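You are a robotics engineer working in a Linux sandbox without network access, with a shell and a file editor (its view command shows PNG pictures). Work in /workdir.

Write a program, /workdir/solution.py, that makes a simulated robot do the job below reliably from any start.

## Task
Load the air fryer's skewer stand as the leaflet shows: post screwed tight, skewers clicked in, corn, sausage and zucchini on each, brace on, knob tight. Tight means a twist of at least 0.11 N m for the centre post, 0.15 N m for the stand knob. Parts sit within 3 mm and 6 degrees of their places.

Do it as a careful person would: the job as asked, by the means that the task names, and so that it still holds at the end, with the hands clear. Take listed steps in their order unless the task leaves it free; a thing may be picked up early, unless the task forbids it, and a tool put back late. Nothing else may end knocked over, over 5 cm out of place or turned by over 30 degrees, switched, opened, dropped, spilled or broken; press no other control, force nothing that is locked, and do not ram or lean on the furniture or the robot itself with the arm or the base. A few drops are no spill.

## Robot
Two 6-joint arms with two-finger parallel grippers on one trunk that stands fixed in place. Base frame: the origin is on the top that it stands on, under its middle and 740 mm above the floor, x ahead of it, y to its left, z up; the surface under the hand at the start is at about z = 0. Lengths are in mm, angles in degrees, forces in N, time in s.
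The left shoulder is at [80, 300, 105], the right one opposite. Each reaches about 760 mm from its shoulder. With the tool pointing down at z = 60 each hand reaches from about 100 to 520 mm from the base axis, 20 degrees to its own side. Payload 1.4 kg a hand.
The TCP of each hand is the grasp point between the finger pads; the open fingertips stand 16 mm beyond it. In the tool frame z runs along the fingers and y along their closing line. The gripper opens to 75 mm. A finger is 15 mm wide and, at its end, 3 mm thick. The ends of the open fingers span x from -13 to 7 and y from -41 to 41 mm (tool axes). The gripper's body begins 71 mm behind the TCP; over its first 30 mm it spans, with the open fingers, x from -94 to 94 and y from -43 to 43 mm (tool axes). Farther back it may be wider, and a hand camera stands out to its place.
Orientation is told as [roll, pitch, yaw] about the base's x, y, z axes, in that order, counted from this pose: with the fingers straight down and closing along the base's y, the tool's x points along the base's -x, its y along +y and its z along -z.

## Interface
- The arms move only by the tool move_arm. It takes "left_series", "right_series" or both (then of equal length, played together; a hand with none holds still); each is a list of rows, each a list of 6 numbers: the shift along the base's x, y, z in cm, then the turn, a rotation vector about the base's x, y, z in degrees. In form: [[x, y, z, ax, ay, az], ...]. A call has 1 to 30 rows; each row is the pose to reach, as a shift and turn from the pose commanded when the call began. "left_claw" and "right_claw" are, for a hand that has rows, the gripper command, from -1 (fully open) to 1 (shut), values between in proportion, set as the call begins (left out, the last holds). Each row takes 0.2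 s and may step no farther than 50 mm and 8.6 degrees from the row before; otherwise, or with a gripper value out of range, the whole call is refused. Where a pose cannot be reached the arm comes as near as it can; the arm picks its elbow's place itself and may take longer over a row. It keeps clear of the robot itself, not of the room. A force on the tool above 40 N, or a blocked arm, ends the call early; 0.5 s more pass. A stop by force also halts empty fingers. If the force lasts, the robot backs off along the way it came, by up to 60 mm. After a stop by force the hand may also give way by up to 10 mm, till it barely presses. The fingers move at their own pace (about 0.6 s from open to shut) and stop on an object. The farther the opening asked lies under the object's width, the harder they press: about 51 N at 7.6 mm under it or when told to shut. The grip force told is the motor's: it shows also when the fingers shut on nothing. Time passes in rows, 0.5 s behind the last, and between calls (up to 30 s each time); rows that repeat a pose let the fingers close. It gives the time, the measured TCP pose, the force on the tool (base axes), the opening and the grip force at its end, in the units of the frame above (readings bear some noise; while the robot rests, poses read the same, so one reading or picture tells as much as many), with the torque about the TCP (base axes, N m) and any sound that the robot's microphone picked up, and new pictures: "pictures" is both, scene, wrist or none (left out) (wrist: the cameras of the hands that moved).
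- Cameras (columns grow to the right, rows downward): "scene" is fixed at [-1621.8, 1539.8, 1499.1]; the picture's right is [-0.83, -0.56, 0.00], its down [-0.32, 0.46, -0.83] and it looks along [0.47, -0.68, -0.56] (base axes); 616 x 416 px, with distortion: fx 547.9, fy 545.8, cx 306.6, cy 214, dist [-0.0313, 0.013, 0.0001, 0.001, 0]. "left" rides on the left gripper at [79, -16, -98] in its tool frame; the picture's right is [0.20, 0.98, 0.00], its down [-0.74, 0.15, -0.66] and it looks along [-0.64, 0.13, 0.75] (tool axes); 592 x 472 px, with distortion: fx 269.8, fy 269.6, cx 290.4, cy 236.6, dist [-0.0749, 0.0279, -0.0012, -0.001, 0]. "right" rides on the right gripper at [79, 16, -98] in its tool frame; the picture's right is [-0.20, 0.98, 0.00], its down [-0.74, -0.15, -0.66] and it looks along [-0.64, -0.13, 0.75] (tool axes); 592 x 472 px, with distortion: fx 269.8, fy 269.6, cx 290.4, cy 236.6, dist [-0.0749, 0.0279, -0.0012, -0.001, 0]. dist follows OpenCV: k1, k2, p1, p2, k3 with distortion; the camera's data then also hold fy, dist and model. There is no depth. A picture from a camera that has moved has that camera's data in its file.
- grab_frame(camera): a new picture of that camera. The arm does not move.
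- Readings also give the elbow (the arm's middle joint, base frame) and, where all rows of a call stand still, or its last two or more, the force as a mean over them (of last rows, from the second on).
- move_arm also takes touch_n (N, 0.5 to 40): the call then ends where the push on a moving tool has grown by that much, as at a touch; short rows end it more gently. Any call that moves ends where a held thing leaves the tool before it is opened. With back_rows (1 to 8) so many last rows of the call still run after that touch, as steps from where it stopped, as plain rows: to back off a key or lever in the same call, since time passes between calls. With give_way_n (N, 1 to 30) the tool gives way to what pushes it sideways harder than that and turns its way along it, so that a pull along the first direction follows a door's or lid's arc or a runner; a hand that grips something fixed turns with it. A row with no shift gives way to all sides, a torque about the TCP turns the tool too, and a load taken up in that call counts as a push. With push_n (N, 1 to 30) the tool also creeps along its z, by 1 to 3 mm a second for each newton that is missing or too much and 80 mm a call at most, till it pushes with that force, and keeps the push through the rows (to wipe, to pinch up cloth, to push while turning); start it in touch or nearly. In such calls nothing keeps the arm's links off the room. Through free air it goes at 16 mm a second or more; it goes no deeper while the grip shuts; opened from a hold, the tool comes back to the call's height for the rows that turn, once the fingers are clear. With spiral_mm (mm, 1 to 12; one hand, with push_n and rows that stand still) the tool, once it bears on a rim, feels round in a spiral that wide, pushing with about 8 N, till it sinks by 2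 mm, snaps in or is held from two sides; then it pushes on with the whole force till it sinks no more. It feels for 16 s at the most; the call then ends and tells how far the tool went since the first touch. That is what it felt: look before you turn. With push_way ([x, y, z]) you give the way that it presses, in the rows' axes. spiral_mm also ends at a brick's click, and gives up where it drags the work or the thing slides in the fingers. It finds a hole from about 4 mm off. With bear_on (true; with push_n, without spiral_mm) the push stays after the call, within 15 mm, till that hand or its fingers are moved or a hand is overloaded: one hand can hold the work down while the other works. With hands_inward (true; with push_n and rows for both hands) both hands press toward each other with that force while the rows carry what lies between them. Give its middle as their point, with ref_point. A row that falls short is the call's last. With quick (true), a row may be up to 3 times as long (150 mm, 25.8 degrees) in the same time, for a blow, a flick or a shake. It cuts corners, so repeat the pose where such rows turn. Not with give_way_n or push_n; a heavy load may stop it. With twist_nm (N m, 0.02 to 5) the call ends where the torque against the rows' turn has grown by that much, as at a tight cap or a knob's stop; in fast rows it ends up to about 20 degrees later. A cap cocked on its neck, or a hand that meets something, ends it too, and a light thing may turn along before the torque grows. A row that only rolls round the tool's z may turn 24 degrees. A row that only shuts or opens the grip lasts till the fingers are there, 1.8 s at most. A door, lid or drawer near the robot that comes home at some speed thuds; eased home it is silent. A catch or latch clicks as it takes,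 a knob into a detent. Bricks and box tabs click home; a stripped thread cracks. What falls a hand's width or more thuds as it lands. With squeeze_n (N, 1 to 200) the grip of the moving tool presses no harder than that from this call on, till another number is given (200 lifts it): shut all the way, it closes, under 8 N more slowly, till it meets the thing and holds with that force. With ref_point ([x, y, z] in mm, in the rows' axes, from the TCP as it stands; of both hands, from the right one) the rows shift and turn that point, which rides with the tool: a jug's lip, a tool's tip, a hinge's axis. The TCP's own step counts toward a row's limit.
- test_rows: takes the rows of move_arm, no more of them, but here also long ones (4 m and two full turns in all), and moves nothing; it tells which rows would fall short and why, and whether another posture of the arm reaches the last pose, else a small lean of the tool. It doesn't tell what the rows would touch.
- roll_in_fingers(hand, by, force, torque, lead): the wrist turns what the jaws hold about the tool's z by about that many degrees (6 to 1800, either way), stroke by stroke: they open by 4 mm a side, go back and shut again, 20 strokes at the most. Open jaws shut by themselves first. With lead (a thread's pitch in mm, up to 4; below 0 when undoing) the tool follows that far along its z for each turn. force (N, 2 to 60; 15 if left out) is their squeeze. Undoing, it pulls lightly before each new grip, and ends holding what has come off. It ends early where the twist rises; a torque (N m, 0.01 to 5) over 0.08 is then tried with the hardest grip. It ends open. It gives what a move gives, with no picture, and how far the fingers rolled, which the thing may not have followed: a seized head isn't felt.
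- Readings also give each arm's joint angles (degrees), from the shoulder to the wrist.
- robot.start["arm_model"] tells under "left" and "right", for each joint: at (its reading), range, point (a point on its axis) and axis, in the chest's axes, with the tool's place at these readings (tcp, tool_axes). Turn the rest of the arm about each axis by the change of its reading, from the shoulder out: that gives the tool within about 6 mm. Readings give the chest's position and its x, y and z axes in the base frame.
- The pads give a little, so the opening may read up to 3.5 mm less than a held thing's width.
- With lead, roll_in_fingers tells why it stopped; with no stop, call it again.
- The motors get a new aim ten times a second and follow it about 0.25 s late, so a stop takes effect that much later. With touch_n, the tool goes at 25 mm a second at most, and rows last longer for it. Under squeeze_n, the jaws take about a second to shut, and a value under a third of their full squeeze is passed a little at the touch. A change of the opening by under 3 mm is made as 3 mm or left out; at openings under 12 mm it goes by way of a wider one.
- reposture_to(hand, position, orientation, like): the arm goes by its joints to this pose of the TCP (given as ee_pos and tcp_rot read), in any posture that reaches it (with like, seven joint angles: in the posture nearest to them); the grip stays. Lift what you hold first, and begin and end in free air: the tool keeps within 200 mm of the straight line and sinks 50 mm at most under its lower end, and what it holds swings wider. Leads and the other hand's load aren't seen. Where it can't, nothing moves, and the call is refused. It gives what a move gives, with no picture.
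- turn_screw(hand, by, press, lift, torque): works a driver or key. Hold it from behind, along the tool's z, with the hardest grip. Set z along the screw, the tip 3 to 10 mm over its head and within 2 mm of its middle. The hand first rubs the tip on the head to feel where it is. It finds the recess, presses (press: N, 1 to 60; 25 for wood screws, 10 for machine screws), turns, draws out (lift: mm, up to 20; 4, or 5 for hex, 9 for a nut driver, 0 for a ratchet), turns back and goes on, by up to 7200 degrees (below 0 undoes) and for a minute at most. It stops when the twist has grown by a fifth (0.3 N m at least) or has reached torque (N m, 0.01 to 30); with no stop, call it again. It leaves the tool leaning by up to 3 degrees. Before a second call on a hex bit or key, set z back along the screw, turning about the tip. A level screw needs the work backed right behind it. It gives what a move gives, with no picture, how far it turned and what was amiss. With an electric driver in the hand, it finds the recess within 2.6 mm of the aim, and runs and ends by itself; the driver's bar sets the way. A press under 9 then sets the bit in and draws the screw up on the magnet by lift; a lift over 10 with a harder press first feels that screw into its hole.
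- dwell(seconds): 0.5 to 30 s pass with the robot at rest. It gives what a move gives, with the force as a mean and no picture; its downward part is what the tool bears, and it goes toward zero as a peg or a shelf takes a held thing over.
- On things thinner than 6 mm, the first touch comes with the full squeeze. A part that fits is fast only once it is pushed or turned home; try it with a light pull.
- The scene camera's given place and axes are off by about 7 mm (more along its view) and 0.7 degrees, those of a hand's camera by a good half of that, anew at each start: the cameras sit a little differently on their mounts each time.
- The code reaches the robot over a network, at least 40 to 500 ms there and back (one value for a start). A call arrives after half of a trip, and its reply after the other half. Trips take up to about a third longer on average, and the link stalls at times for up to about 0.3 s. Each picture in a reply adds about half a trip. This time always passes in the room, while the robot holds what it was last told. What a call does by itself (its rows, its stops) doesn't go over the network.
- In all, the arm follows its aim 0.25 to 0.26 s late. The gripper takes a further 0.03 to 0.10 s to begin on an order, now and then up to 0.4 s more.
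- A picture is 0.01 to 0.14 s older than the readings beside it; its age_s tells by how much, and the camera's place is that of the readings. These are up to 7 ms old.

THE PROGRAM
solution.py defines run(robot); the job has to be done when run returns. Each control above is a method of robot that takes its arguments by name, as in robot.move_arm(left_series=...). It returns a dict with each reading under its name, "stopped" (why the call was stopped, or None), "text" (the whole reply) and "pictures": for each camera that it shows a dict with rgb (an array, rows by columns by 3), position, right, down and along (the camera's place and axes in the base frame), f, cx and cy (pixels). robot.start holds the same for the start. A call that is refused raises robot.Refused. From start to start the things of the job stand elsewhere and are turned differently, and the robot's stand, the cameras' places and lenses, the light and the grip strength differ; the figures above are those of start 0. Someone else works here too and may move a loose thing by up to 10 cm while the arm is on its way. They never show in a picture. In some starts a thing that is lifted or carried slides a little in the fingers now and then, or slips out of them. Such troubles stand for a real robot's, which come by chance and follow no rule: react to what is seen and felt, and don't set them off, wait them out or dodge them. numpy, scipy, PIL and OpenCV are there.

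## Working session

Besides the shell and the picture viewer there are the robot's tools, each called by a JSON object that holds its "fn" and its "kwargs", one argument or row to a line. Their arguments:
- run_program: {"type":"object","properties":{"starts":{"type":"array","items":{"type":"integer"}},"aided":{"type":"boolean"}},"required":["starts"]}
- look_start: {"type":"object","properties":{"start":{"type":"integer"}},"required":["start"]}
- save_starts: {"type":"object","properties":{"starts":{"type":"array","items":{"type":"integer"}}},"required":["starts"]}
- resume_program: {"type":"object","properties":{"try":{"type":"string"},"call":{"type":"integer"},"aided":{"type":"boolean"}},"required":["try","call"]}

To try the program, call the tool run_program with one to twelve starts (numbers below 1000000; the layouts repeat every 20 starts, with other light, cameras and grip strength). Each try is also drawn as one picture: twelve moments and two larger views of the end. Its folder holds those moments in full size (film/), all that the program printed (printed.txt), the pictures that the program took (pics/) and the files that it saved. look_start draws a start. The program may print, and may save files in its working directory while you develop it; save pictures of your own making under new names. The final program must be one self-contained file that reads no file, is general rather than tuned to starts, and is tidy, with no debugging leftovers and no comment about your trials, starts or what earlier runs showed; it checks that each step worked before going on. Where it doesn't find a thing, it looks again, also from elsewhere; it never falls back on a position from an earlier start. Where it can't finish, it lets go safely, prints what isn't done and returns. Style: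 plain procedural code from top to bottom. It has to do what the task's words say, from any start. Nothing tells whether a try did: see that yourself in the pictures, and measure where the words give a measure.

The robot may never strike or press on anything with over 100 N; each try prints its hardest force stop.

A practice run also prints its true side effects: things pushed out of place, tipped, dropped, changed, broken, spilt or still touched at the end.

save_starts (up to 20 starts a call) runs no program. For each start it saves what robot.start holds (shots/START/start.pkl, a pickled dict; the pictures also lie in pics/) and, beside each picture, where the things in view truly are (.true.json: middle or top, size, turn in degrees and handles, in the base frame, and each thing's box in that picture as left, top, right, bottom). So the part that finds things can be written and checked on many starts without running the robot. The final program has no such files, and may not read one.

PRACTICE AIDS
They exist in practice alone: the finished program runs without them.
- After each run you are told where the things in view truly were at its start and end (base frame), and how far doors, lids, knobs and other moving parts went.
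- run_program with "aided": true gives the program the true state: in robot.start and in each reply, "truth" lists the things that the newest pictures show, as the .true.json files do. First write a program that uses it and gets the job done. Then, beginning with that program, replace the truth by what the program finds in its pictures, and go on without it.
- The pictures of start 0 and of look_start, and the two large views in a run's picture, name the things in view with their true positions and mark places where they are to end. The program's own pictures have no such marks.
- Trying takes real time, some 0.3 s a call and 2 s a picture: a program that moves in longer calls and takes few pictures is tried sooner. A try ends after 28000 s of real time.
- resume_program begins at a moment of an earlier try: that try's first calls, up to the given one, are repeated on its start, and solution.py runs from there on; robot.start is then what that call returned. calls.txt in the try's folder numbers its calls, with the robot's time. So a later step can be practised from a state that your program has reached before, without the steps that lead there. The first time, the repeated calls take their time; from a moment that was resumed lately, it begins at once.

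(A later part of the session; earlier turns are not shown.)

```bash
cd /workdir; cat src/50_survey*
```

```text
# ---------------------------------------------------------------- finding the loose things

TABLE_HUE = np.array([0.2, 0.3])
COUNTS = {"corn": 3, "sausage": 3, "zucchini": 3, "skewer": 3, "brace": 1, "post": 1, "knob": 1}
MIDDLES = {"corn": 9, "sausage": 9, "zucchini": 9, "skewer": 16, "knob": 9, "brace": 6, "post": 72}
TONES = {"corn": (0.15, 0.66), "sausage": (0.5, 0.04), "zucchini": (-0.14, 0.35), "wood": (0.13, 0.19),
         "grey": (-0.05, -0.05), "blue": (-0.33, -0.43)}
BOARD_TOP, BOARD_CORNER = 10.0, 12.0
RACKED = ("post", "skewer")
RACK_SLOTS = np.array([[50.0, y, 13.0] for y in (-66, -22, 22, 66)])


def cover_mask(view, clouds):
    """The parts of a picture that some clouds of points cover."""
    mask = np.zeros(view.colour.shape[:2], np.uint8)
    for cloud in clouds:
        cloud = cloud[unit(cloud - view.pose[:3, 3]) @ view.pose[:3, 2] > 0.4]
        if len(cloud) > 2:
            cv2.fillConvexPoly(mask, cv2.convexHull(np.round(project(view, cloud)).astype(np.int32)), 1)
    return cv2.dilate(mask, np.ones((5, 5), np.uint8)).astype(np.float32)


def colour_maps(views, covers, extra):
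    """For each kind, where the table seen from above has its colour; and the points of these maps."""
    total, weights = 0, 1e-6
    for view in views:
        top, seen, points = top_view(view, np.log(view.colour + 6), (300, 0), 640, 20, 2.0)
        seen &= sample(cover_mask(view, covers), project(view, points)) < 0.5
        seen &= np.abs(points[..., 0] - 320) < 230 + extra
        wood = top[seen & (np.abs(top[..., 0] - top[..., 2] - 0.65) < 0.3)]
        if len(wood) > 500:
            weight = seen * unit(view.pose[:3, 3] - points)[..., 2].clip(0) ** 4
            total, weights = total + (top - np.median(wood, axis=0)) * weight[..., None], weights + weight
    colour = total / weights[..., None]
    tone = TABLE_HUE - np.diff(colour, axis=2)
    hue, depth = np.degrees(np.arctan2(tone[..., 1], tone[..., 0])), np.linalg.norm(tone, axis=2)
    dark = (colour.mean(2) < -0.35) & (depth < 0.3)
    metal = (depth < 0.2) & ~dark
    return {"corn": binary_fill_holes((np.abs(hue - 77) < 10) & (depth > 0.42)),
            "sausage": (np.abs(hue - 15) < 22) & (depth > 0.35),
            "zucchini": (np.abs(hue - 108) < 22) & (depth > 0.22),
            "knob": dark, "skewer": dark, "brace": metal, "post": metal}, points


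def right_colour(views, thing, others):
    """Whether a piece of food shows its own colour, next to the gripper's grey; other things always do."""
    if thing.kind not in FOODS:
        return True
    points = 0.85 * cloud_of([thing]) + 0.15 * middle_of(thing)[:3, 3]
    colours = [np.ones((1, 3))]
    for view in views:
        pixels = project(view, points)[None]
        seen = in_picture(view, pixels) & (sample(hand_mask(view), pixels) < 0.5)
        for other in others:
            seen &= ~behind_thing(view.pose[:3, 3], points, other, 1.0)
        grey = view.colour[cv2.erode(hand_mask(view), np.ones((25, 25))) > 0.5].mean(0)
        colours.append((sample(view.colour, pixels)[seen] + 6) / grey)
    tone = np.median(-np.diff(np.log(np.vstack(colours)), axis=1), axis=0)
    return min(TONES, key=lambda name: np.linalg.norm(tone - TONES[name])) == thing.kind


def blobs(mask, points, radius, count):
    """The middles of the clearest patches of about some radius that are not yet accounted for."""
    mask = cv2.morphologyEx(mask.astype(np.float32), cv2.MORPH_TOPHAT, np.ones((35, 35)))
    for thing in job.things:
        if thing.kind in (*COUNTS, "dish"):
            for x, y, _ in (carry(thing.pose, SHAPES[thing.kind].edges[:, :3]) - points[0, 0]) / 2:
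                cv2.circle(mask, (round(x), round(y)), 4, 0, -1)
    score = cv2.GaussianBlur(mask, (0, 0), radius / 3.5) - 0.8 * cv2.GaussianBlur(mask, (0, 0), radius)
    spots = []
    while len(spots) < count and score.max() > 0.2:
        spots.append(points[np.unravel_index(score.argmax(), score.shape)] * [1, 1, 0])
        score[np.linalg.norm(points[..., :2] - spots[-1][:2], axis=2) < 25] = 0
    return spots


def best_views(views, place, count=4):
    def worth(view):
        pixels = project(view, place + ring(8) * 25)[None]
        ray = view.pose[:3, 3] - place
        seen = (in_picture(view, pixels) & (sample(hand_mask(view), pixels) < 0.5)).mean()
        return seen * ray[2] / (ray @ ray) * (unit(ray) @ view.pose[:3, 2] < -0.5)

    views = sorted(views, key=worth)[-count:]
    return [view for view in views if worth(view) >= 0.3 * worth(views[-1])]


def off_board(place):
    """How far a place lies outside the nearest board's rounded edge, and which way is out."""
    ways = [np.array([900.0, 0, 0])]
    for board in known("vegetable board") + known("skewer board"):
        local = carry(inverse(board.pose), place)
        excess = (np.abs(local) - SHAPES[board.kind].slabs[0][1] + BOARD_CORNER).clip(1e-3)
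        ways.append(board.pose[:3, :3] @ (np.sign(local) * excess * [1, 1, 0]))
    way = min(ways, key=np.linalg.norm)
    return np.linalg.norm(way) - BOARD_CORNER, unit(way)


def rack_slots():
    return [slot for board in known("skewer board") for slot in carry(board.pose, RACK_SLOTS)]


def off_dish(place):
    return np.linalg.norm((place - job.dish.pose[:3, 3])[:2]) - SHAPES["dish"].radius


def in_dish(thing):
    return off_dish(middle_of(thing)[:3, 3]) < SHAPES[thing.kind].radius


def ground_at(place):
    return BOARD_TOP if off_board(place)[0] < 0 else DISH_FLOOR * (off_dish(place) < -5)


def lowest_point(thing):
    return min(cloud_of([thing]), key=lambda point: point[2])


def resting_poses(kind, spot):
    """The ways in which a thing may rest with its middle at a spot: standing, perched on something, or lying.

    Each is its manner, its pose, and the least and the greatest distance off the board at which it is possible.
    """
    radius, middle = SHAPES[kind].radius, MIDDLES[kind]
    distance, outward = off_board(spot)
    ground, anywhere = ground_at(spot), (-np.inf, np.inf)

    def placed(height, axes):
        return frame([*spot[:2], height], axes) @ frame(-middle * UP)

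    def leaning(base, tilt, way):
        height = radius * np.sin(np.radians(tilt)) + middle * np.cos(np.radians(tilt))
        return placed(base + height, turn(tilt * cross(UP, way)))

    if kind == "brace":
        return [("standing", placed(ground + middle, turn(heading * UP)), *anywhere) for heading in range(0, 120, 6)]
    if kind in RACKED:
        standing, perched = [(placed(RACK_SLOTS[0, 2] + middle, np.eye(3)), *anywhere)], []
    else:
        standing = [(leaning(BOARD_TOP, 0, outward), -np.inf, 0), (leaning(ground, 0, outward), radius, np.inf)]
        for tilt in range(12, 40, 4):
            sine, cosine = np.sin(np.radians(tilt)), np.cos(np.radians(tilt))
            overhang = (BOARD_TOP / sine - radius) * cosine + middle * sine
            if BOARD_TOP / sine < 2.2 * radius:
                standing.append((leaning(0, tilt, outward), overhang, overhang))
        perched = [leaning(SOCKET_TOP - 1 if off_dish(spot) < radius else ground + FOOD_HEIGHT, 0, outward)]
        perched += [leaning(ground, tilt, way) for tilt in (18, 32, 46) for way in ring(12)]
    headings = range(0, 180, 20) if kind in FOODS else range(0, 360, 20 if kind == "knob" else 10)
    return ([("standing", pose, least, most) for pose, least, most in standing if least - 10 < distance < most + 10]
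            + [("perched", pose, *anywhere) for pose in perched]
            + [("lying", placed(ground + radius, turn(heading * UP) @ lying(kind)), *anywhere) for heading in headings])


def lying(kind):
    return turn([0, {"post": 87, "skewer": 96}.get(kind, 90), 0])


def middle_of(thing):
    return thing.pose @ frame(MIDDLES.get(thing.kind, 0) * UP)


def distance_to(thing, place):
    return np.linalg.norm(middle_of(thing)[:3, 3] - place)


def lies(thing):
    return lean(thing.pose) > 60


def turned_like(thing, pose):
    """Of the poses that look the same as the thing's, the one nearest to a given pose."""
    headings = range(0, 360, 120 if thing.kind == "brace" else 1)
    return max((stepped(thing.pose, [0, 0, 0, 0, 0, heading]) for heading in headings),
               key=lambda alike: np.trace(alike[:3, :3].T @ pose[:3, :3]))


def doubt(thing):
    """What is taken off the match of a thing that rests in an unusual manner."""
    if thing.kind in RACKED and thing.manner == "standing":
        return 0.1 * all(np.linalg.norm(slot - thing.pose[:3, 3]) > 18 for slot in rack_slots())
    return {"standing": 0, "perched": 0 if in_dish(thing) else 0.06, "lying": 0.06}[thing.manner]


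def refined(views, rough, others, sway):
    """A better match near a thing's pose: turned and shifted on its ground, and tipped by up to sway."""
    thing, turns = make_thing(rough.kind, rough.pose, rough.manner), grid(sway, sway, 8 * (sway == 0), step=4)
    search(views, [thing], grid(4, 4, 0.7 * sway, step=2), turns, 1.5, others, frame(middle_of(thing)[:3, 3]))
    spread = np.array([3, 3, 0.01, 0.01, 0.01, 3]) + sway / np.array([np.inf, np.inf, 4, 3, 3, np.inf])
    fit(views, [thing], spread, frame(middle_of(thing)[:3, 3]), others=others)
    thing.pose = turned_like(thing, rough.pose)
    thing.score = slide(views, thing, 4, 1, others) - doubt(thing)
    return thing


def try_poses(views, kind, spot, reach, step, others, like=None):
    """Things of a kind in all resting poses, or those like one thing's, each at its best within reach of a spot."""
    trials = [make_thing(kind, frame(spot))]
    for manner, pose, least, most in resting_poses(kind, spot):
        if like is None or manner == like.manner and np.trace(pose[:3, :3].T @ like.pose[:3, :3]) > 2.4:
            thing = make_thing(kind, pose, manner)
            thing.score = slide(views, thing, reach, step, others) - doubt(thing)
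            distance = off_board(middle_of(thing)[:3, 3])[0]
            thing.score -= 0.005 * max(0, least - distance - 1, distance - most - 1) ** 1.5
            trials.append(thing)
    return sorted(trials, key=lambda thing: -thing.score)


def locate(views, kind, spot, reach, others):
    """The thing of some kind that best explains the pictures within reach of a spot."""
    views, others = best_views(views, spot), [other for other in others if distance_to(other, spot) < 150]
    rough, finalists = try_poses(views, kind, spot, reach, 3, others), []
    for first in {thing.manner: thing for thing in rough[::-1]}.values():
        if first.score > rough[0].score - 0.12:
            thing = try_poses(views, kind, middle_of(first)[:3, 3], 5, 1, others, first)[0]
            if kind == "brace" or lean(thing.pose) > 3 or thing.manner == "perched" or in_dish(thing):
                level = refined(views, thing, others, 0)
                tipped = refined(views, level, others, 12)
                sunk = ground_at(lowest_point(tipped)) - lowest_point(tipped)[2]
                thing = tipped if tipped.score > level.score + 0.03 and sunk < 4 else level
            finalists.append(thing)
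    best = max(finalists, key=lambda thing: thing.score)
    best.score *= right_colour(views, best, others)
    return best


def find_flat(views, kind, spots, reach):
    """Notes the board or the leaflet where it best matches the pictures within reach of some spots."""
    trials = [make_thing(kind, frame(spot)) for spot in spots]
    trials.sort(key=lambda thing: -search(views, [thing], grid(reach, reach, 0, step=5), grid(0, 0, 16, step=4), 3.0))
    for thing in trials[:5]:
        search(views, [thing], grid(8, 8, 0, step=2), grid(0, 0, 3, step=1), 1.5)
        fit(views, [thing], [4, 4, 0.1, 0.01, 0.01, 2])
        thing.score = match(views, [thing], np.zeros((1, 3)), 2.0)[0]
    best = max(trials, key=lambda thing: thing.score)
    if best.score > 0.2 or not known(kind):
        job.things = [other for other in job.things if other.kind != kind] + [best]


def known(kind):
    return [thing for thing in job.things if thing.kind == kind and not thing.mounted]


def find_loose(views, kind, spots, mask, points):
    """Notes as many things of a kind as are still to be mounted, from the spots that match best in shape and colour."""
    wanted = COUNTS[kind] - sum(thing.kind == kind for thing in job.things)
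    found, others = [], [thing for thing in job.things if thing.kind in COUNTS]
    for spot in spots:
        if sum(thing.score > 0.5 for thing in found) < wanted:
            thing = locate(views, kind, spot, 60 if kind == "brace" else 12, job.things)
            inside = np.linalg.norm(points[..., :2] - middle_of(thing)[:2, 3], axis=2) < min(SHAPES[kind].radius, 13)
            thing.score *= min(0.5 + mask[inside].sum() / (inside.sum() + 1), 1)
            log("found", kind, round(thing.score, 2), middle_of(thing)[:3, 3], round(lean(thing.pose)))
            found = sorted(found + [thing], key=lambda thing: -thing.score)
            found = [thing for k, thing in enumerate(found) if all(apart(thing, other) for other in found[:k] + others)]
    found.sort(key=lambda thing: -thing.score - 0.15 * (thing.score > 0.3 and thing.manner == "standing"))
    job.things += [thing for thing in found if thing.score > 0.25][:wanted]


def apart(thing, other):
    return distance_to(thing, middle_of(other)[:3, 3]) > 15


def read_table(views, extra=0):
    """Notes the leaflet, the boards and all loose things that the pictures show."""
    find_flat(views, "leaflet", [450, 0, 0] + grid(0, 180, 0, step=90), 50)
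    for arm, kind in ((job.right, "vegetable board"), (job.left, "skewer board")):
        spots = [300, arm.sign * 260, 0] + grid(90, 90, 0, step=90)
        find_flat([view for view in views if view.arm is arm], kind, spots, 50)
    covers = [cloud_of([thing]) for thing in job.things if thing.kind in (*COUNTS, "leaflet")] + job.plinths
    maps, points = colour_maps(views, covers, extra)
    for kind in COUNTS:
        spots = blobs(maps[kind], points, 12 if kind == "brace" else SHAPES[kind].radius, 10)
        if kind in RACKED:
            spots = [slot * [1, 1, 0] for slot in (rack_slots()[:1] if kind == "post" else rack_slots()[1:])] + spots
        find_loose(views, kind, spots, maps[kind], points)
        racked = [thing.pose[:3, 3] for thing in known("skewer") if not lies(thing)]
        if kind == "skewer" and len(racked) == 3:
            find_flat(views, "skewer board", [np.mean(racked, axis=0) - RACK_SLOTS[2]], 15)
    note("survey", views, job.things)


def forget_loose():
    job.things = [thing for thing in job.things if thing.mounted or thing.kind not in (*COUNTS, "unseen")]


def survey(extra=0):
    """Looks the table over with both hands, some extra way beyond the boards; gives the pictures."""
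    views = []
    for arm in job.arms[::-1]:
        park(other_arm(arm))
        middle = np.array([290, job.dish.pose[1, 3] + arm.sign * 260, 15])
        views += scan(arm, middle + grid(175 + extra, 250 + extra, 0, step=25), 7 + extra // 25)
    job.things = [thing for thing in job.things if thing.kind != "unseen"]
    read_table(views, extra)
    return views
```

```bash
cd /workdir; cat src/60_handle*
```

```text
# ---------------------------------------------------------------- choosing a grip

PAD = np.array([-1.0, 0.0, 8.0])
TIPS = np.array([FINGER_FRONT[0], FINGER_BACK[0]]) * [1, 0, 1]
PARTS = {
    "post": Record(tip=62.0, width=22.0, spare=14, squeeze=200, sway=3.0, seat=8.0, entry=10.0),
    "skewer": Record(tip=25.0, width=3.6, spare=18, squeeze=200, sway=0.2, seat=8.0, entry=10.0),
    "corn": Record(tip=4.0, width=43.0, spare=14, squeeze=6, sway=0.4, seat=30.0, entry=74.0),
    "sausage": Record(tip=4.0, width=33.0, spare=14, squeeze=6, sway=0.4, seat=48.0, entry=56.0),
    "zucchini": Record(tip=4.0, width=39.0, spare=14, squeeze=6, sway=0.4, seat=66.0, entry=38.0),
    "brace": Record(tip=4.5, width=26.0, spare=12, squeeze=200, sway=3.0, seat=90.0, entry=24.0),
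    "knob": Record(tip=4.0, width=30.0, spare=14, squeeze=200, sway=0.5, seat=102.0, entry=12.0),
}
TIGHT = {"post": 0.11, "knob": 0.15}
FASTENED = ("skewer", *TIGHT)
HEADINGS = np.arange(0, 360, 10)
LOOK_HEIGHT = 45.0


def grip_pose(heading, tilt, tip):
    """The tool's pose in a thing's own frame, with the fingertips at some height on it."""
    axes = tool_axes(heading, tilt)
    return frame((tip - ((TIPS - PAD) @ axes[2]).min()) * UP - axes @ PAD, axes)


def grip_on(thing, heading, tilt, higher=0):
    """The tool's pose in a thing's own frame; a lying rod is pinched high up, with the fingertips on the ground."""
    if not fallen(thing):
        return grip_pose(heading, tilt, PARTS[thing.kind].tip + higher)
    tool = thing.pose @ grip_pose(heading, tilt, PARTS["post"].tip)
    tips = carry(tool, TIPS)
    return inverse(thing.pose) @ shifted(tool, np.clip(ground_at(tips[0]) + 2 - tips[:, 2].min(), 0, 8.5) * UP)


def fallen(thing):
    return thing.kind in RACKED and lies(thing)


def firm(kind, grip):
    """Whether a grip is good enough to press or screw a thing home."""
    return carry(inverse(grip), PAD)[2] < PARTS[kind].tip + 16 and (kind not in TIGHT or lean(grip) > 135)


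def in_seat(thing, seat):
    step = step_between(job.dish.pose @ seat, thing.pose)
    return np.hypot(*step[:2]) < 5 and step[2] < PARTS[thing.kind].entry and lean(thing.pose) < 15


def rate_line(arm, tool, length, solids, around, ease=1.0):
    """How good a straight way up from a tool pose is: its clearance, cut down near the joints' limits."""
    rating = 15.0
    for height in np.linspace(length, 0, 2 + int(length / 20)):
        pose = shifted(tool, height * UP)
        angles = solve(arm, pose)
        if angles is None:
            return -np.inf
        rating = min(rating, clearance(pose, solids, around, ease), 2 * joint_room(arm, angles) - 3, angles[2] - 25)
        if rating < 0:
            break
    return rating - 0.01 * abs(angles[5])


def rate_seat(arm, kind, seat, grip):
    """How well the hand can bring a thing to its seat, with the thing turned by each of the HEADINGS."""
    part = PARTS[kind]
    solids = hand_solids(arm, part.width + 10)
    around = surroundings(arm, [thing for thing in known(kind) if in_seat(thing, seat)])
    return np.array([rate_line(arm, stepped(job.dish.pose @ seat, [0, 0, 7, 0, 0, heading]) @ inverse(grip),
                               part.entry + 13, solids, around) for heading in HEADINGS])


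def rate_mounting(arm, kind, seat, grip):
    """Like rate_seat, but a thing that is to be screwed with this grip needs room for a quarter turn."""
    ratings = rate_seat(arm, kind, seat, grip)
    return np.min([np.roll(ratings, k) for k in range(9 if kind in TIGHT and firm(kind, grip) else 1)], axis=0)


def rate_headings(arm, thing, seat, tilt):
    """How well a thing can be seated if it is gripped at some tilt and at each of the HEADINGS."""
    ratings = rate_mounting(arm, thing.kind, seat, inverse(grip_on(thing, 0, tilt)))
    return np.tile(ratings.reshape(3, -1).max(0), 3) if thing.kind == "brace" else np.full(len(HEADINGS), ratings.max())


def plan_grips(arm, thing, seat):
    """The grips with which the arm can take a thing and, if given a seat, seat it; each after its rating."""
    part, plans = PARTS[thing.kind], []
    solids, around = hand_solids(arm, part.width + part.spare), surroundings(arm, [thing])
    if seat is not None:
        ways = product(range(50, 71, 5) if fallen(thing) else range(-20, 61, 10), [0])
    else:
        ways = product(range(-130, 131, 5), [0, 8] if thing.kind in (*FOODS, "knob") and not lies(thing) else [0])
    for tilt, higher in ways:
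        limits = np.full(len(HEADINGS), 15.0) if seat is None else rate_headings(arm, thing, seat, tilt)
        for heading, limit in zip(HEADINGS[limits > 0], limits[limits > 0]):
            tool = grip_on(thing, heading, tilt, higher)
            taking = rate_line(arm, thing.pose @ tool, LOOK_HEIGHT, solids, around, 3.5)
            if taking > 0 and (not fallen(thing) or abs((thing.pose @ tool)[2, 1]) < 0.1):
                rating = np.sqrt(taking * limit) - 0.08 * abs(tilt - 10) - 0.25 * higher
                plans.append((rating + job.random.normal(0, 0.5 * job.attempt), thing, inverse(tool)))
    return plans


def free_spots(arm):
    """Places on the table or on a board with room for the held thing, the best first."""
    radius = 55 if arm.held.kind in RACKED else SHAPES[arm.held.kind].radius
    cloud = np.vstack([cloud_of([thing for thing in job.things if thing is not arm.held]), job.fixed])
    cloud, handy, spots = cloud[cloud[:, 2] > BOARD_TOP + 2], np.array([270, arm.sign * 220, 0]), []
    for spot in handy + grid(100, 260, 0, step=20):
        edge, room = abs(off_board(spot)[0]) - radius, np.linalg.norm((cloud - spot)[:, :2], axis=1).min() - radius
        if edge > 0 and room > 15 and off_dish(spot) > radius:
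            worth = min(room, edge + 30, 50) + 1.5 * ground_at(spot) - 0.1 * np.linalg.norm(spot - handy)
            spots.append((worth, spot + ground_at(spot) * UP))
    return [spot for _, spot in sorted(spots, key=lambda entry: -entry[0])]


def plan_setting_down(arm, spot):
    """The tool's best pose to leave the held thing at a spot and the pose that the thing will rest in, or None.

    A rod is laid so that it can be taken at a slant; other things are left so that they tip upright.
    """
    kind, plans = arm.held.kind, [(0, None)]
    solids, around = hand_solids(arm, PARTS[kind].width + 10), surroundings(arm)
    level, centred = lying(kind) if kind in RACKED else np.eye(3), frame(-SHAPES[kind].height / 2 * UP)
    tilts = [0] if kind in RACKED else range(-40, 41, 20)
    for heading, tilt, flip in product(HEADINGS, tilts, (0, 180) if kind in FOODS else (0,)):
        left, resting = [make_thing(kind, frame(spot, turn(heading * UP) @ axes) @ centred)
                         for axes in (level @ turn((flip + tilt) * arm.grip[1, :3]), level)]
        for thing in (left, resting):
            thing.pose = shifted(thing.pose, (spot - lowest_point(thing))[2] * UP)
        tools = [left.pose @ inverse(arm.grip)] + [resting.pose @ grip_on(resting, 0, 60)] * (kind in RACKED)
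        rating = min(rate_line(arm, shifted(tool, 2 * UP), LOOK_HEIGHT, solids, around, 3.5) for tool in tools)
        plans.append((rating * (1 - 0.012 * abs(tilt)) * lean(tools[0]) / 180, (tools[0], resting.pose)))
    return max(plans, key=lambda plan: plan[0])[1]


# ---------------------------------------------------------------- picking things up

def glide(arm, start, end, pace):
    """Moves the tool along a straight line with its joints kept loose. False if it was stopped."""
    postures = straight(arm, start, end, pace)
    expect(postures is not None, f"the {arm.side} arm cannot reach that far")
    return play(arm, wiggled(postures[:-1], 2.3, 2.3) + postures[-1:])


def holds(arm):
    return arm.held is not None and opening(arm) > 1.3


def descent(arm, goal, inward):
    """The outermost postures of the hand's way down to a pose, had that been some way nearer to the arm's foot."""
    goal = shifted(goal, inward * unit((arm.points[0] - goal[:3, 3]) * [1, 1, 0]))
    postures = straight(arm, shifted(goal, LOOK_HEIGHT * UP), goal, 12)
    return postures and wiggled(np.repeat(postures, 2, axis=0), 2.5, 2.5)


def next_up(kind, seat):
    """The things of a kind to choose from; one that is in the seat or has fallen goes before the others."""
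    things = known(kind)
    expect(things, f"no {kind} is to be seen")
    strays = [thing for thing in things if thing.manner != "standing" or off_dish(thing.pose[:3, 3]) < 0]
    return [thing for thing in things if in_seat(thing, seat)] or strays or things


def approach(kind, seat):
    """Takes an open hand over the thing of that kind that it can grip best; gives the arm, the thing and the grip.

    If no grip will do for the seat, it picks one with which the thing can be moved to a better place.
    """
    part, things = PARTS[kind], next_up(kind, seat)
    for inward, direct, arm in product((6, 0), (True, False), job.arms[::-1] if kind in FOODS else job.arms):
        park(other_arm(arm))
        plans = [plan for thing in things if direct or fallen(thing) or kind not in RACKED
                 for plan in plan_grips(arm, thing, seat if direct else None)]
        set_opening(arm, part.width + part.spare)
        for rating, thing, grip in sorted(plans, key=lambda plan: -plan[0])[:300]:
            goal = thing.pose @ inverse(grip)
            if travel(arm, solve(arm, shifted(goal, LOOK_HEIGHT * UP)), 4, descent(arm, goal, inward)):
                log("plan", arm.side, kind, direct, inward, round(rating, 1), "tilt", round(180 - lean(grip)), "of", len(plans))
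                arm.direct = direct
                return arm, thing, grip
    raise Setback(f"no hand can get to the {kind}")


def look_closely(arm, thing, seat):
    """Finds the thing under the hand afresh; tells how many times the usual error it lies off its noted pose."""
    view, noted = take_view(arm), make_thing(thing.kind, thing.pose, thing.manner)
    others, planned = [other for other in job.things if other is not thing], thing.pose
    if in_seat(thing, seat):
        expect(measure_stand(view) > 0.4, "the stand is not where it was")
        seen = locate_in_seat([view], thing.kind, seat, others)
    else:
        seen = locate([view], thing.kind, middle_of(thing)[:3, 3], 15, others)
        noted.score = slide([view], noted, 15, 1, others) * right_colour([view], noted, others)
        seen = noted if noted.score > seen.score - 0.05 else seen
    sway = 3 if lean(seen.pose) > 1 else 0.4
    share = fit([view], [seen], [3, 3, 1, sway, sway, 3], middle_of(seen), others=others)
    note("seen", view, [seen], share, seen.score, seen is noted)
    expect(share > 0.3 and seen.score > 0.25, f"the {thing.kind} is not where it was")
    thing.pose, thing.manner = turned_like(seen, planned), seen.manner
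    change = step_between(planned, thing.pose)
    return max(np.linalg.norm(change[:3]) / 10, np.linalg.norm(change[3:]) / 6)


def hover(kind, seat):
    """Brings an open hand over a thing that it has seen there and can get down to; gives the arm, thing and goal."""
    for leeway in (1, 1, 2.5):
        arm, thing, grip = approach(kind, seat)
        error = look_closely(arm, thing, seat)
        goal = thing.pose @ inverse(grip)
        if error < leeway and descent(arm, goal, 0) and allowed(arm, descent(arm, goal, 0)):
            return arm, thing, goal
    raise Setback(f"no grip on the {kind} holds up to a close look")


def take_hold(kind, seat):
    """Grips a thing of that kind where it is; gives the arm."""
    part = PARTS[kind]
    arm, thing, goal = hover(kind, seat)
    expect(glide(arm, tool_pose(arm), goal, 5), f"the hand was stopped beside the {kind}")
    settle(arm, goal, 1.5)
    expect(np.linalg.norm(tool_pose(arm)[:3, 3] - goal[:3, 3]) < 6, f"the hand does not get down beside the {kind}")
    if fallen(thing) and kind == "skewer":
        glide(arm, goal, shifted(goal, -6 * UP), 1)
    set_opening(arm, 0, part.squeeze)
    call("dwell", seconds=0.5)
    log("gripped", step_between(goal, tool_pose(arm)), state(arm))
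    if abs(opening(arm) - part.width + 0.8) > 1.3 + 0.07 * part.width:
        set_opening(arm, part.width + part.spare)
        raise Setback(f"the fingers missed the {kind}")
    arm.held, arm.source = thing, tool_pose(arm)
    arm.grip, arm.sway = inverse(arm.source) @ thing.pose, 3.0 if lean(thing.pose) > 3 else part.sway
    return arm


def lift(arm, seat):
    """Takes the thing straight up; a long one that slides down in the fingers is lifted that much more."""
    thing, height = arm.held, 35.0
    if in_seat(thing, seat):
        height = PARTS[thing.kind].entry + 15 - offset_from(arm, seat)[2]
    expect(glide(arm, arm.source, shifted(arm.source, height * UP), 3) and holds(arm), f"the {thing.kind} did not come up")
    if thing.kind in RACKED and not lies(thing):
        view = take_view(arm)
        thing.pose = view.tool @ arm.grip
        sunk = (thing.pose - locate_in_hand([view], thing, arm.sway).pose)[2, 3]
        note("lifted", view, [thing], sunk)
        if sunk > 8:
            arm.grip, arm.source = inverse(view.tool) @ shifted(thing.pose, -sunk * UP), shifted(arm.source, sunk * UP)
            rise(arm, sunk)


def let_go(arm):
    """Opens the fingers and takes the hand straight up, over the top of the stand."""
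    thing = arm.held
    thing.pose = tool_pose(arm) @ arm.grip
    set_opening(arm, PARTS[thing.kind].width + 10)
    arm.held = arm.grip = None
    rise(arm, max(132 - tool_pose(arm)[2, 3], 25))


def set_down(arm, goal):
    """Leaves the held thing where the tool has some pose. False if the hand cannot get there."""
    if not any(travel(arm, solve(arm, shifted(goal, height * UP)), 2, descent(arm, goal, 0)) for height in (35, 70, 110)):
        return False
    glide(arm, tool_pose(arm), shifted(goal, 15 * UP), 3)
    settle(arm, shifted(goal, 15 * UP))
    glide(arm, tool_pose(arm), shifted(goal, -2 * UP), 0.8)
    let_go(arm)
    return True


def set_aside(arm):
    """Leaves the held thing at a free place, from where it is easily taken again."""
    thing = arm.held
    park(other_arm(arm))
    for spot in free_spots(arm)[:30]:
        plan = plan_setting_down(arm, spot)
        if plan and set_down(arm, plan[0]):
            thing.pose, thing.manner = plan[1], "lying" if thing.kind in RACKED else "standing"
            log("set aside", thing.kind, spot)
            return
    raise Setback(f"there is no place to set the {thing.kind} down")


def put_back(arm):
    """Sets the held thing down where it was taken from, or else right below."""
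    if not set_down(arm, arm.source):
        height = cloud_of([make_thing(arm.held.kind, tool_pose(arm) @ arm.grip)])[:, 2].min()
        glide(arm, tool_pose(arm), shifted(tool_pose(arm), -height * UP), 2)
        let_go(arm)


# ---------------------------------------------------------------- lining a held thing up with its seat

def stand():
    return [job.dish] + [thing for thing in job.things if thing.mounted]


def measure_stand(view):
    """Finds the stand in a picture, near where it was; gives the share of its outline seen."""
    others = [thing for thing in job.things if thing not in stand()]
    level = frame([*job.dish.pose[:2, 3], 0], turn([0, 0, heading_of(job.dish.pose)]))
    for step in (1.0, 2.5):
        move_things(stand(), level @ inverse(job.dish.pose))
        search([view], stand(), grid(6 * step, 6 * step, 3, step=step), grid(0, 0, 3 * step, step=1.5), step, others)
        share = fit([view], stand(), [3, 3, 2, 0.4, 0.4, 3], None, (3, 2, 2), others)
        if share > 0.45:
            break
    return share


def place_by_stand(view):
    """Moves a picture's camera so that it shows the stand where that is noted; gives the picture."""
    before = job.dish.pose
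    share = measure_stand(view)
    note("side stand", view, stand(), share)
    motion = before @ inverse(job.dish.pose)
    move_things(stand(), motion)
    view.pose, view.tool = motion @ view.pose, motion @ view.tool
    expect(share > 0.4, f"the {view.arm.side} hand does not see the stand")
    return view


def find_stand(arm):
    """Looks for the stand, which may have been moved."""
    for view in scan(arm, job.dish.pose[:3, 3] + grid(160, 160, 0, step=40), 5):
        place = spot_dish(view, job.dish.pose[:3, 3], 130)
        if place is not None:
            move_things(stand(), frame(place - job.dish.pose[:3, 3]))
            search([view], stand(), grid(8, 8, 0, step=2), grid(0, 0, 56, step=4), 2.0)
            if measure_stand(view) > 0.5:
                return
    raise Setback("the stand is not to be seen")


def locate_in_seat(views, kind, seat, others):
    """The thing of some kind that best explains the pictures at a seat or on its way down to it."""
    thing = make_thing(kind, job.dish.pose @ seat)
    shifts = np.arange(-5, PARTS[kind].entry + 2)[:, None, None] * UP + grid(1, 1, 0, step=1)
    spins = grid(0, 0, 58 * (kind == "brace"), step=2)
    thing.score = search(views, [thing], shifts.reshape(-1, 3), spins, others=others)
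    thing.score *= right_colour(views, thing, others)
    return thing


def watch(watcher, thing, sight, hands=(), postures=()):
    """Sets a hand where it sees a thing at the stand across some line of sight.

    It has to see past the hands (each a pose and solids) and leave the other arm room for the postures.
    """
    points = cloud_of([thing])
    points = np.vstack([carry(job.dish.pose, ring(12) * 90 + 16 * UP), points[::len(points) // 24]])
    eyes, middle = watcher.cameras[:, :3, 3], points[12:].mean(0)
    sharp = sharpness(watcher, points, 0)
    for tool, solids in hands:
        sharp *= ~behind_hand(eyes, points, tool, solids)
    for other in stand():
        sharp *= ~behind_thing(eyes, points, other)
    across = np.linalg.norm(np.cross(unit(middle - eyes), unit(sight)), axis=1)
    steep = np.clip(2 * unit(eyes - job.dish.pose[:3, 3])[:, 2], 0, 1)
    scores = sharp[:, 12:].mean(1) * (sharp[:, :12] > 0).mean(1) * across * steep ** 2
    for _ in range(8):
        index = go_to_best(watcher, scores * job.random.uniform(0.8, 1, len(eyes)), 35)
        if not postures or allowed(other_arm(watcher), postures, "other arm"):
            break
        scores[np.linalg.norm(eyes - eyes[index], axis=1) < 50] = 0


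def locate_in_hand(views, thing, sway):
    """The held thing as it best explains the pictures: about where it was, unless it has clearly slid."""
    across = views[0].tool[:3, 1]
    along = unit(cross(across, thing.pose[:3, 2]))
    axes = np.array([along, across, cross(along, across)])
    pivot, others = frame(carry(views[0].tool, PAD), axes.T), [other for other in job.things if other is not thing]
    still, slid = make_thing(thing.kind, thing.pose), make_thing(thing.kind, thing.pose)
    loose = sway if thing.kind == "skewer" else 3.0
    turns, reach = grid(0, 5.5 * loose, 16 * (thing.kind == "brace"), step=4), (12, 2, 16)
    if thing.kind in RACKED:
        slid.pose, reach = stepped(slid.pose, [0, 0, -16, 0, 0, 0]), (4, 2, 32)
    search(views, [slid], grid(*reach, step=2) @ axes, turns, 1.5, others, pivot)
    for trial, sway in ((still, sway), (slid, loose)):
        search(views, [trial], grid(5, 2, 7, step=1.0) @ axes, grid(0, 2 * sway, 0, step=2), 1.0, others, pivot)
        trial.share = fit(views, [trial], [2, 1, 2, sway / 3, sway, 3], pivot, (3, 2, 2), others)
        trial.score = match(views, [trial], np.zeros((1, 3)), others=others)[0]
    log("hold", thing.kind, round(still.score, 2), round(slid.score, 2), step_between(still.pose, slid.pose))
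    return slid if slid.score > still.score + 0.06 else still


def measure_hold(arm):
    """Finds the stand, and how the held thing sits between the fingers, in pictures from both hands."""
    thing, view = arm.held, take_view(arm)
    expect(holds(arm), f"the {thing.kind} slipped out of the fingers")
    thing.pose = view.tool @ arm.grip
    share = measure_stand(view)
    note("own stand", view, stand(), share)
    expect(share > 0.4, "the stand is not where it was")
    side_view = take_view(other_arm(arm))
    side_view.beyond = [(view.tool, hand_solids(arm, opening(arm)))]
    seen = locate_in_hand([view, place_by_stand(side_view)], thing, arm.sway)
    thing.pose = seen.pose
    note("held", [view, side_view], [thing], seen.share, seen.score)
    expect(seen.share > 0.41 and seen.score > 0.15, f"the {thing.kind} is not seen in the fingers")
    log("slid", thing.kind, step_between(arm.grip, inverse(view.tool) @ thing.pose))
    arm.grip = inverse(view.tool) @ thing.pose


def holding_at(arm, seat, height, heading=0.0):
    """The tool's pose that has the held thing at some height over its seat."""
    return stepped(job.dish.pose @ seat, [0, 0, height, 0, 0, heading]) @ inverse(arm.grip)


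def offset_from(arm, seat):
    return step_between(job.dish.pose @ seat, tool_pose(arm) @ arm.grip)


def in_sight(arm, seat, heading):
    """The share of the held thing's foot that the stand leaves in its own camera's view, just over the seat."""
    tool, cloud = holding_at(arm, seat, PARTS[arm.held.kind].entry + 5, heading), SHAPES[arm.held.kind].cloud
    eye, points = (tool @ arm.mount)[:3, 3], carry(tool @ arm.grip, cloud[cloud[:, 2] < 23])
    return 1 - np.any([behind_thing(eye, points, other, 3) for other in stand()], axis=0).mean()


def line_up(arm, seat):
    """Carries the held thing over its seat and has the other hand watch.

    Gives the seat, turned as suits the hand, or None if there is no room for the hand with this grip.
    """
    kind, part = arm.held.kind, PARTS[arm.held.kind]
    park(other_arm(arm))
    ratings = rate_mounting(arm, kind, seat, arm.grip)
    if kind == "brace":
        ratings[HEADINGS % 120 > 0] = -np.inf
    ratings *= [0.1 + in_sight(arm, seat, heading) for heading in HEADINGS]
    if ratings.max() <= 0:
        return None
    seat = stepped(seat, [0, 0, 0, 0, 0, HEADINGS[ratings.argmax()]])
    expect(travel(arm, solve(arm, holding_at(arm, seat, part.entry + 20)), 5), f"the {kind} did not get to the stand")
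    tool = holding_at(arm, seat, part.entry + 8)
    held, hand = make_thing(kind, tool @ arm.grip), (tool, hand_solids(arm, opening(arm)))
    lowest = [solve(arm, shifted(tool, aside - 25 * UP), 0.5) for aside in ring(6) * 20]
    watch(other_arm(arm), held, (middle_of(held) - tool @ arm.mount)[:3, 3], [hand],
          [angles for angles in lowest if angles is not None])
    return seat


def aim(arm, seat):
    """Measures and corrects until the held thing hangs just over the seat."""
    for _ in range(5):
        measure_hold(arm)
        goal = holding_at(arm, seat, PARTS[arm.held.kind].entry + 5)
        change = step_between(tool_pose(arm), goal)
        log("offset", offset_from(arm, seat), "change", change)
        settle(arm, goal)
        if np.linalg.norm(change[:3]) < 3.5 and np.linalg.norm(change[3:]) < 1.5:
            break
```

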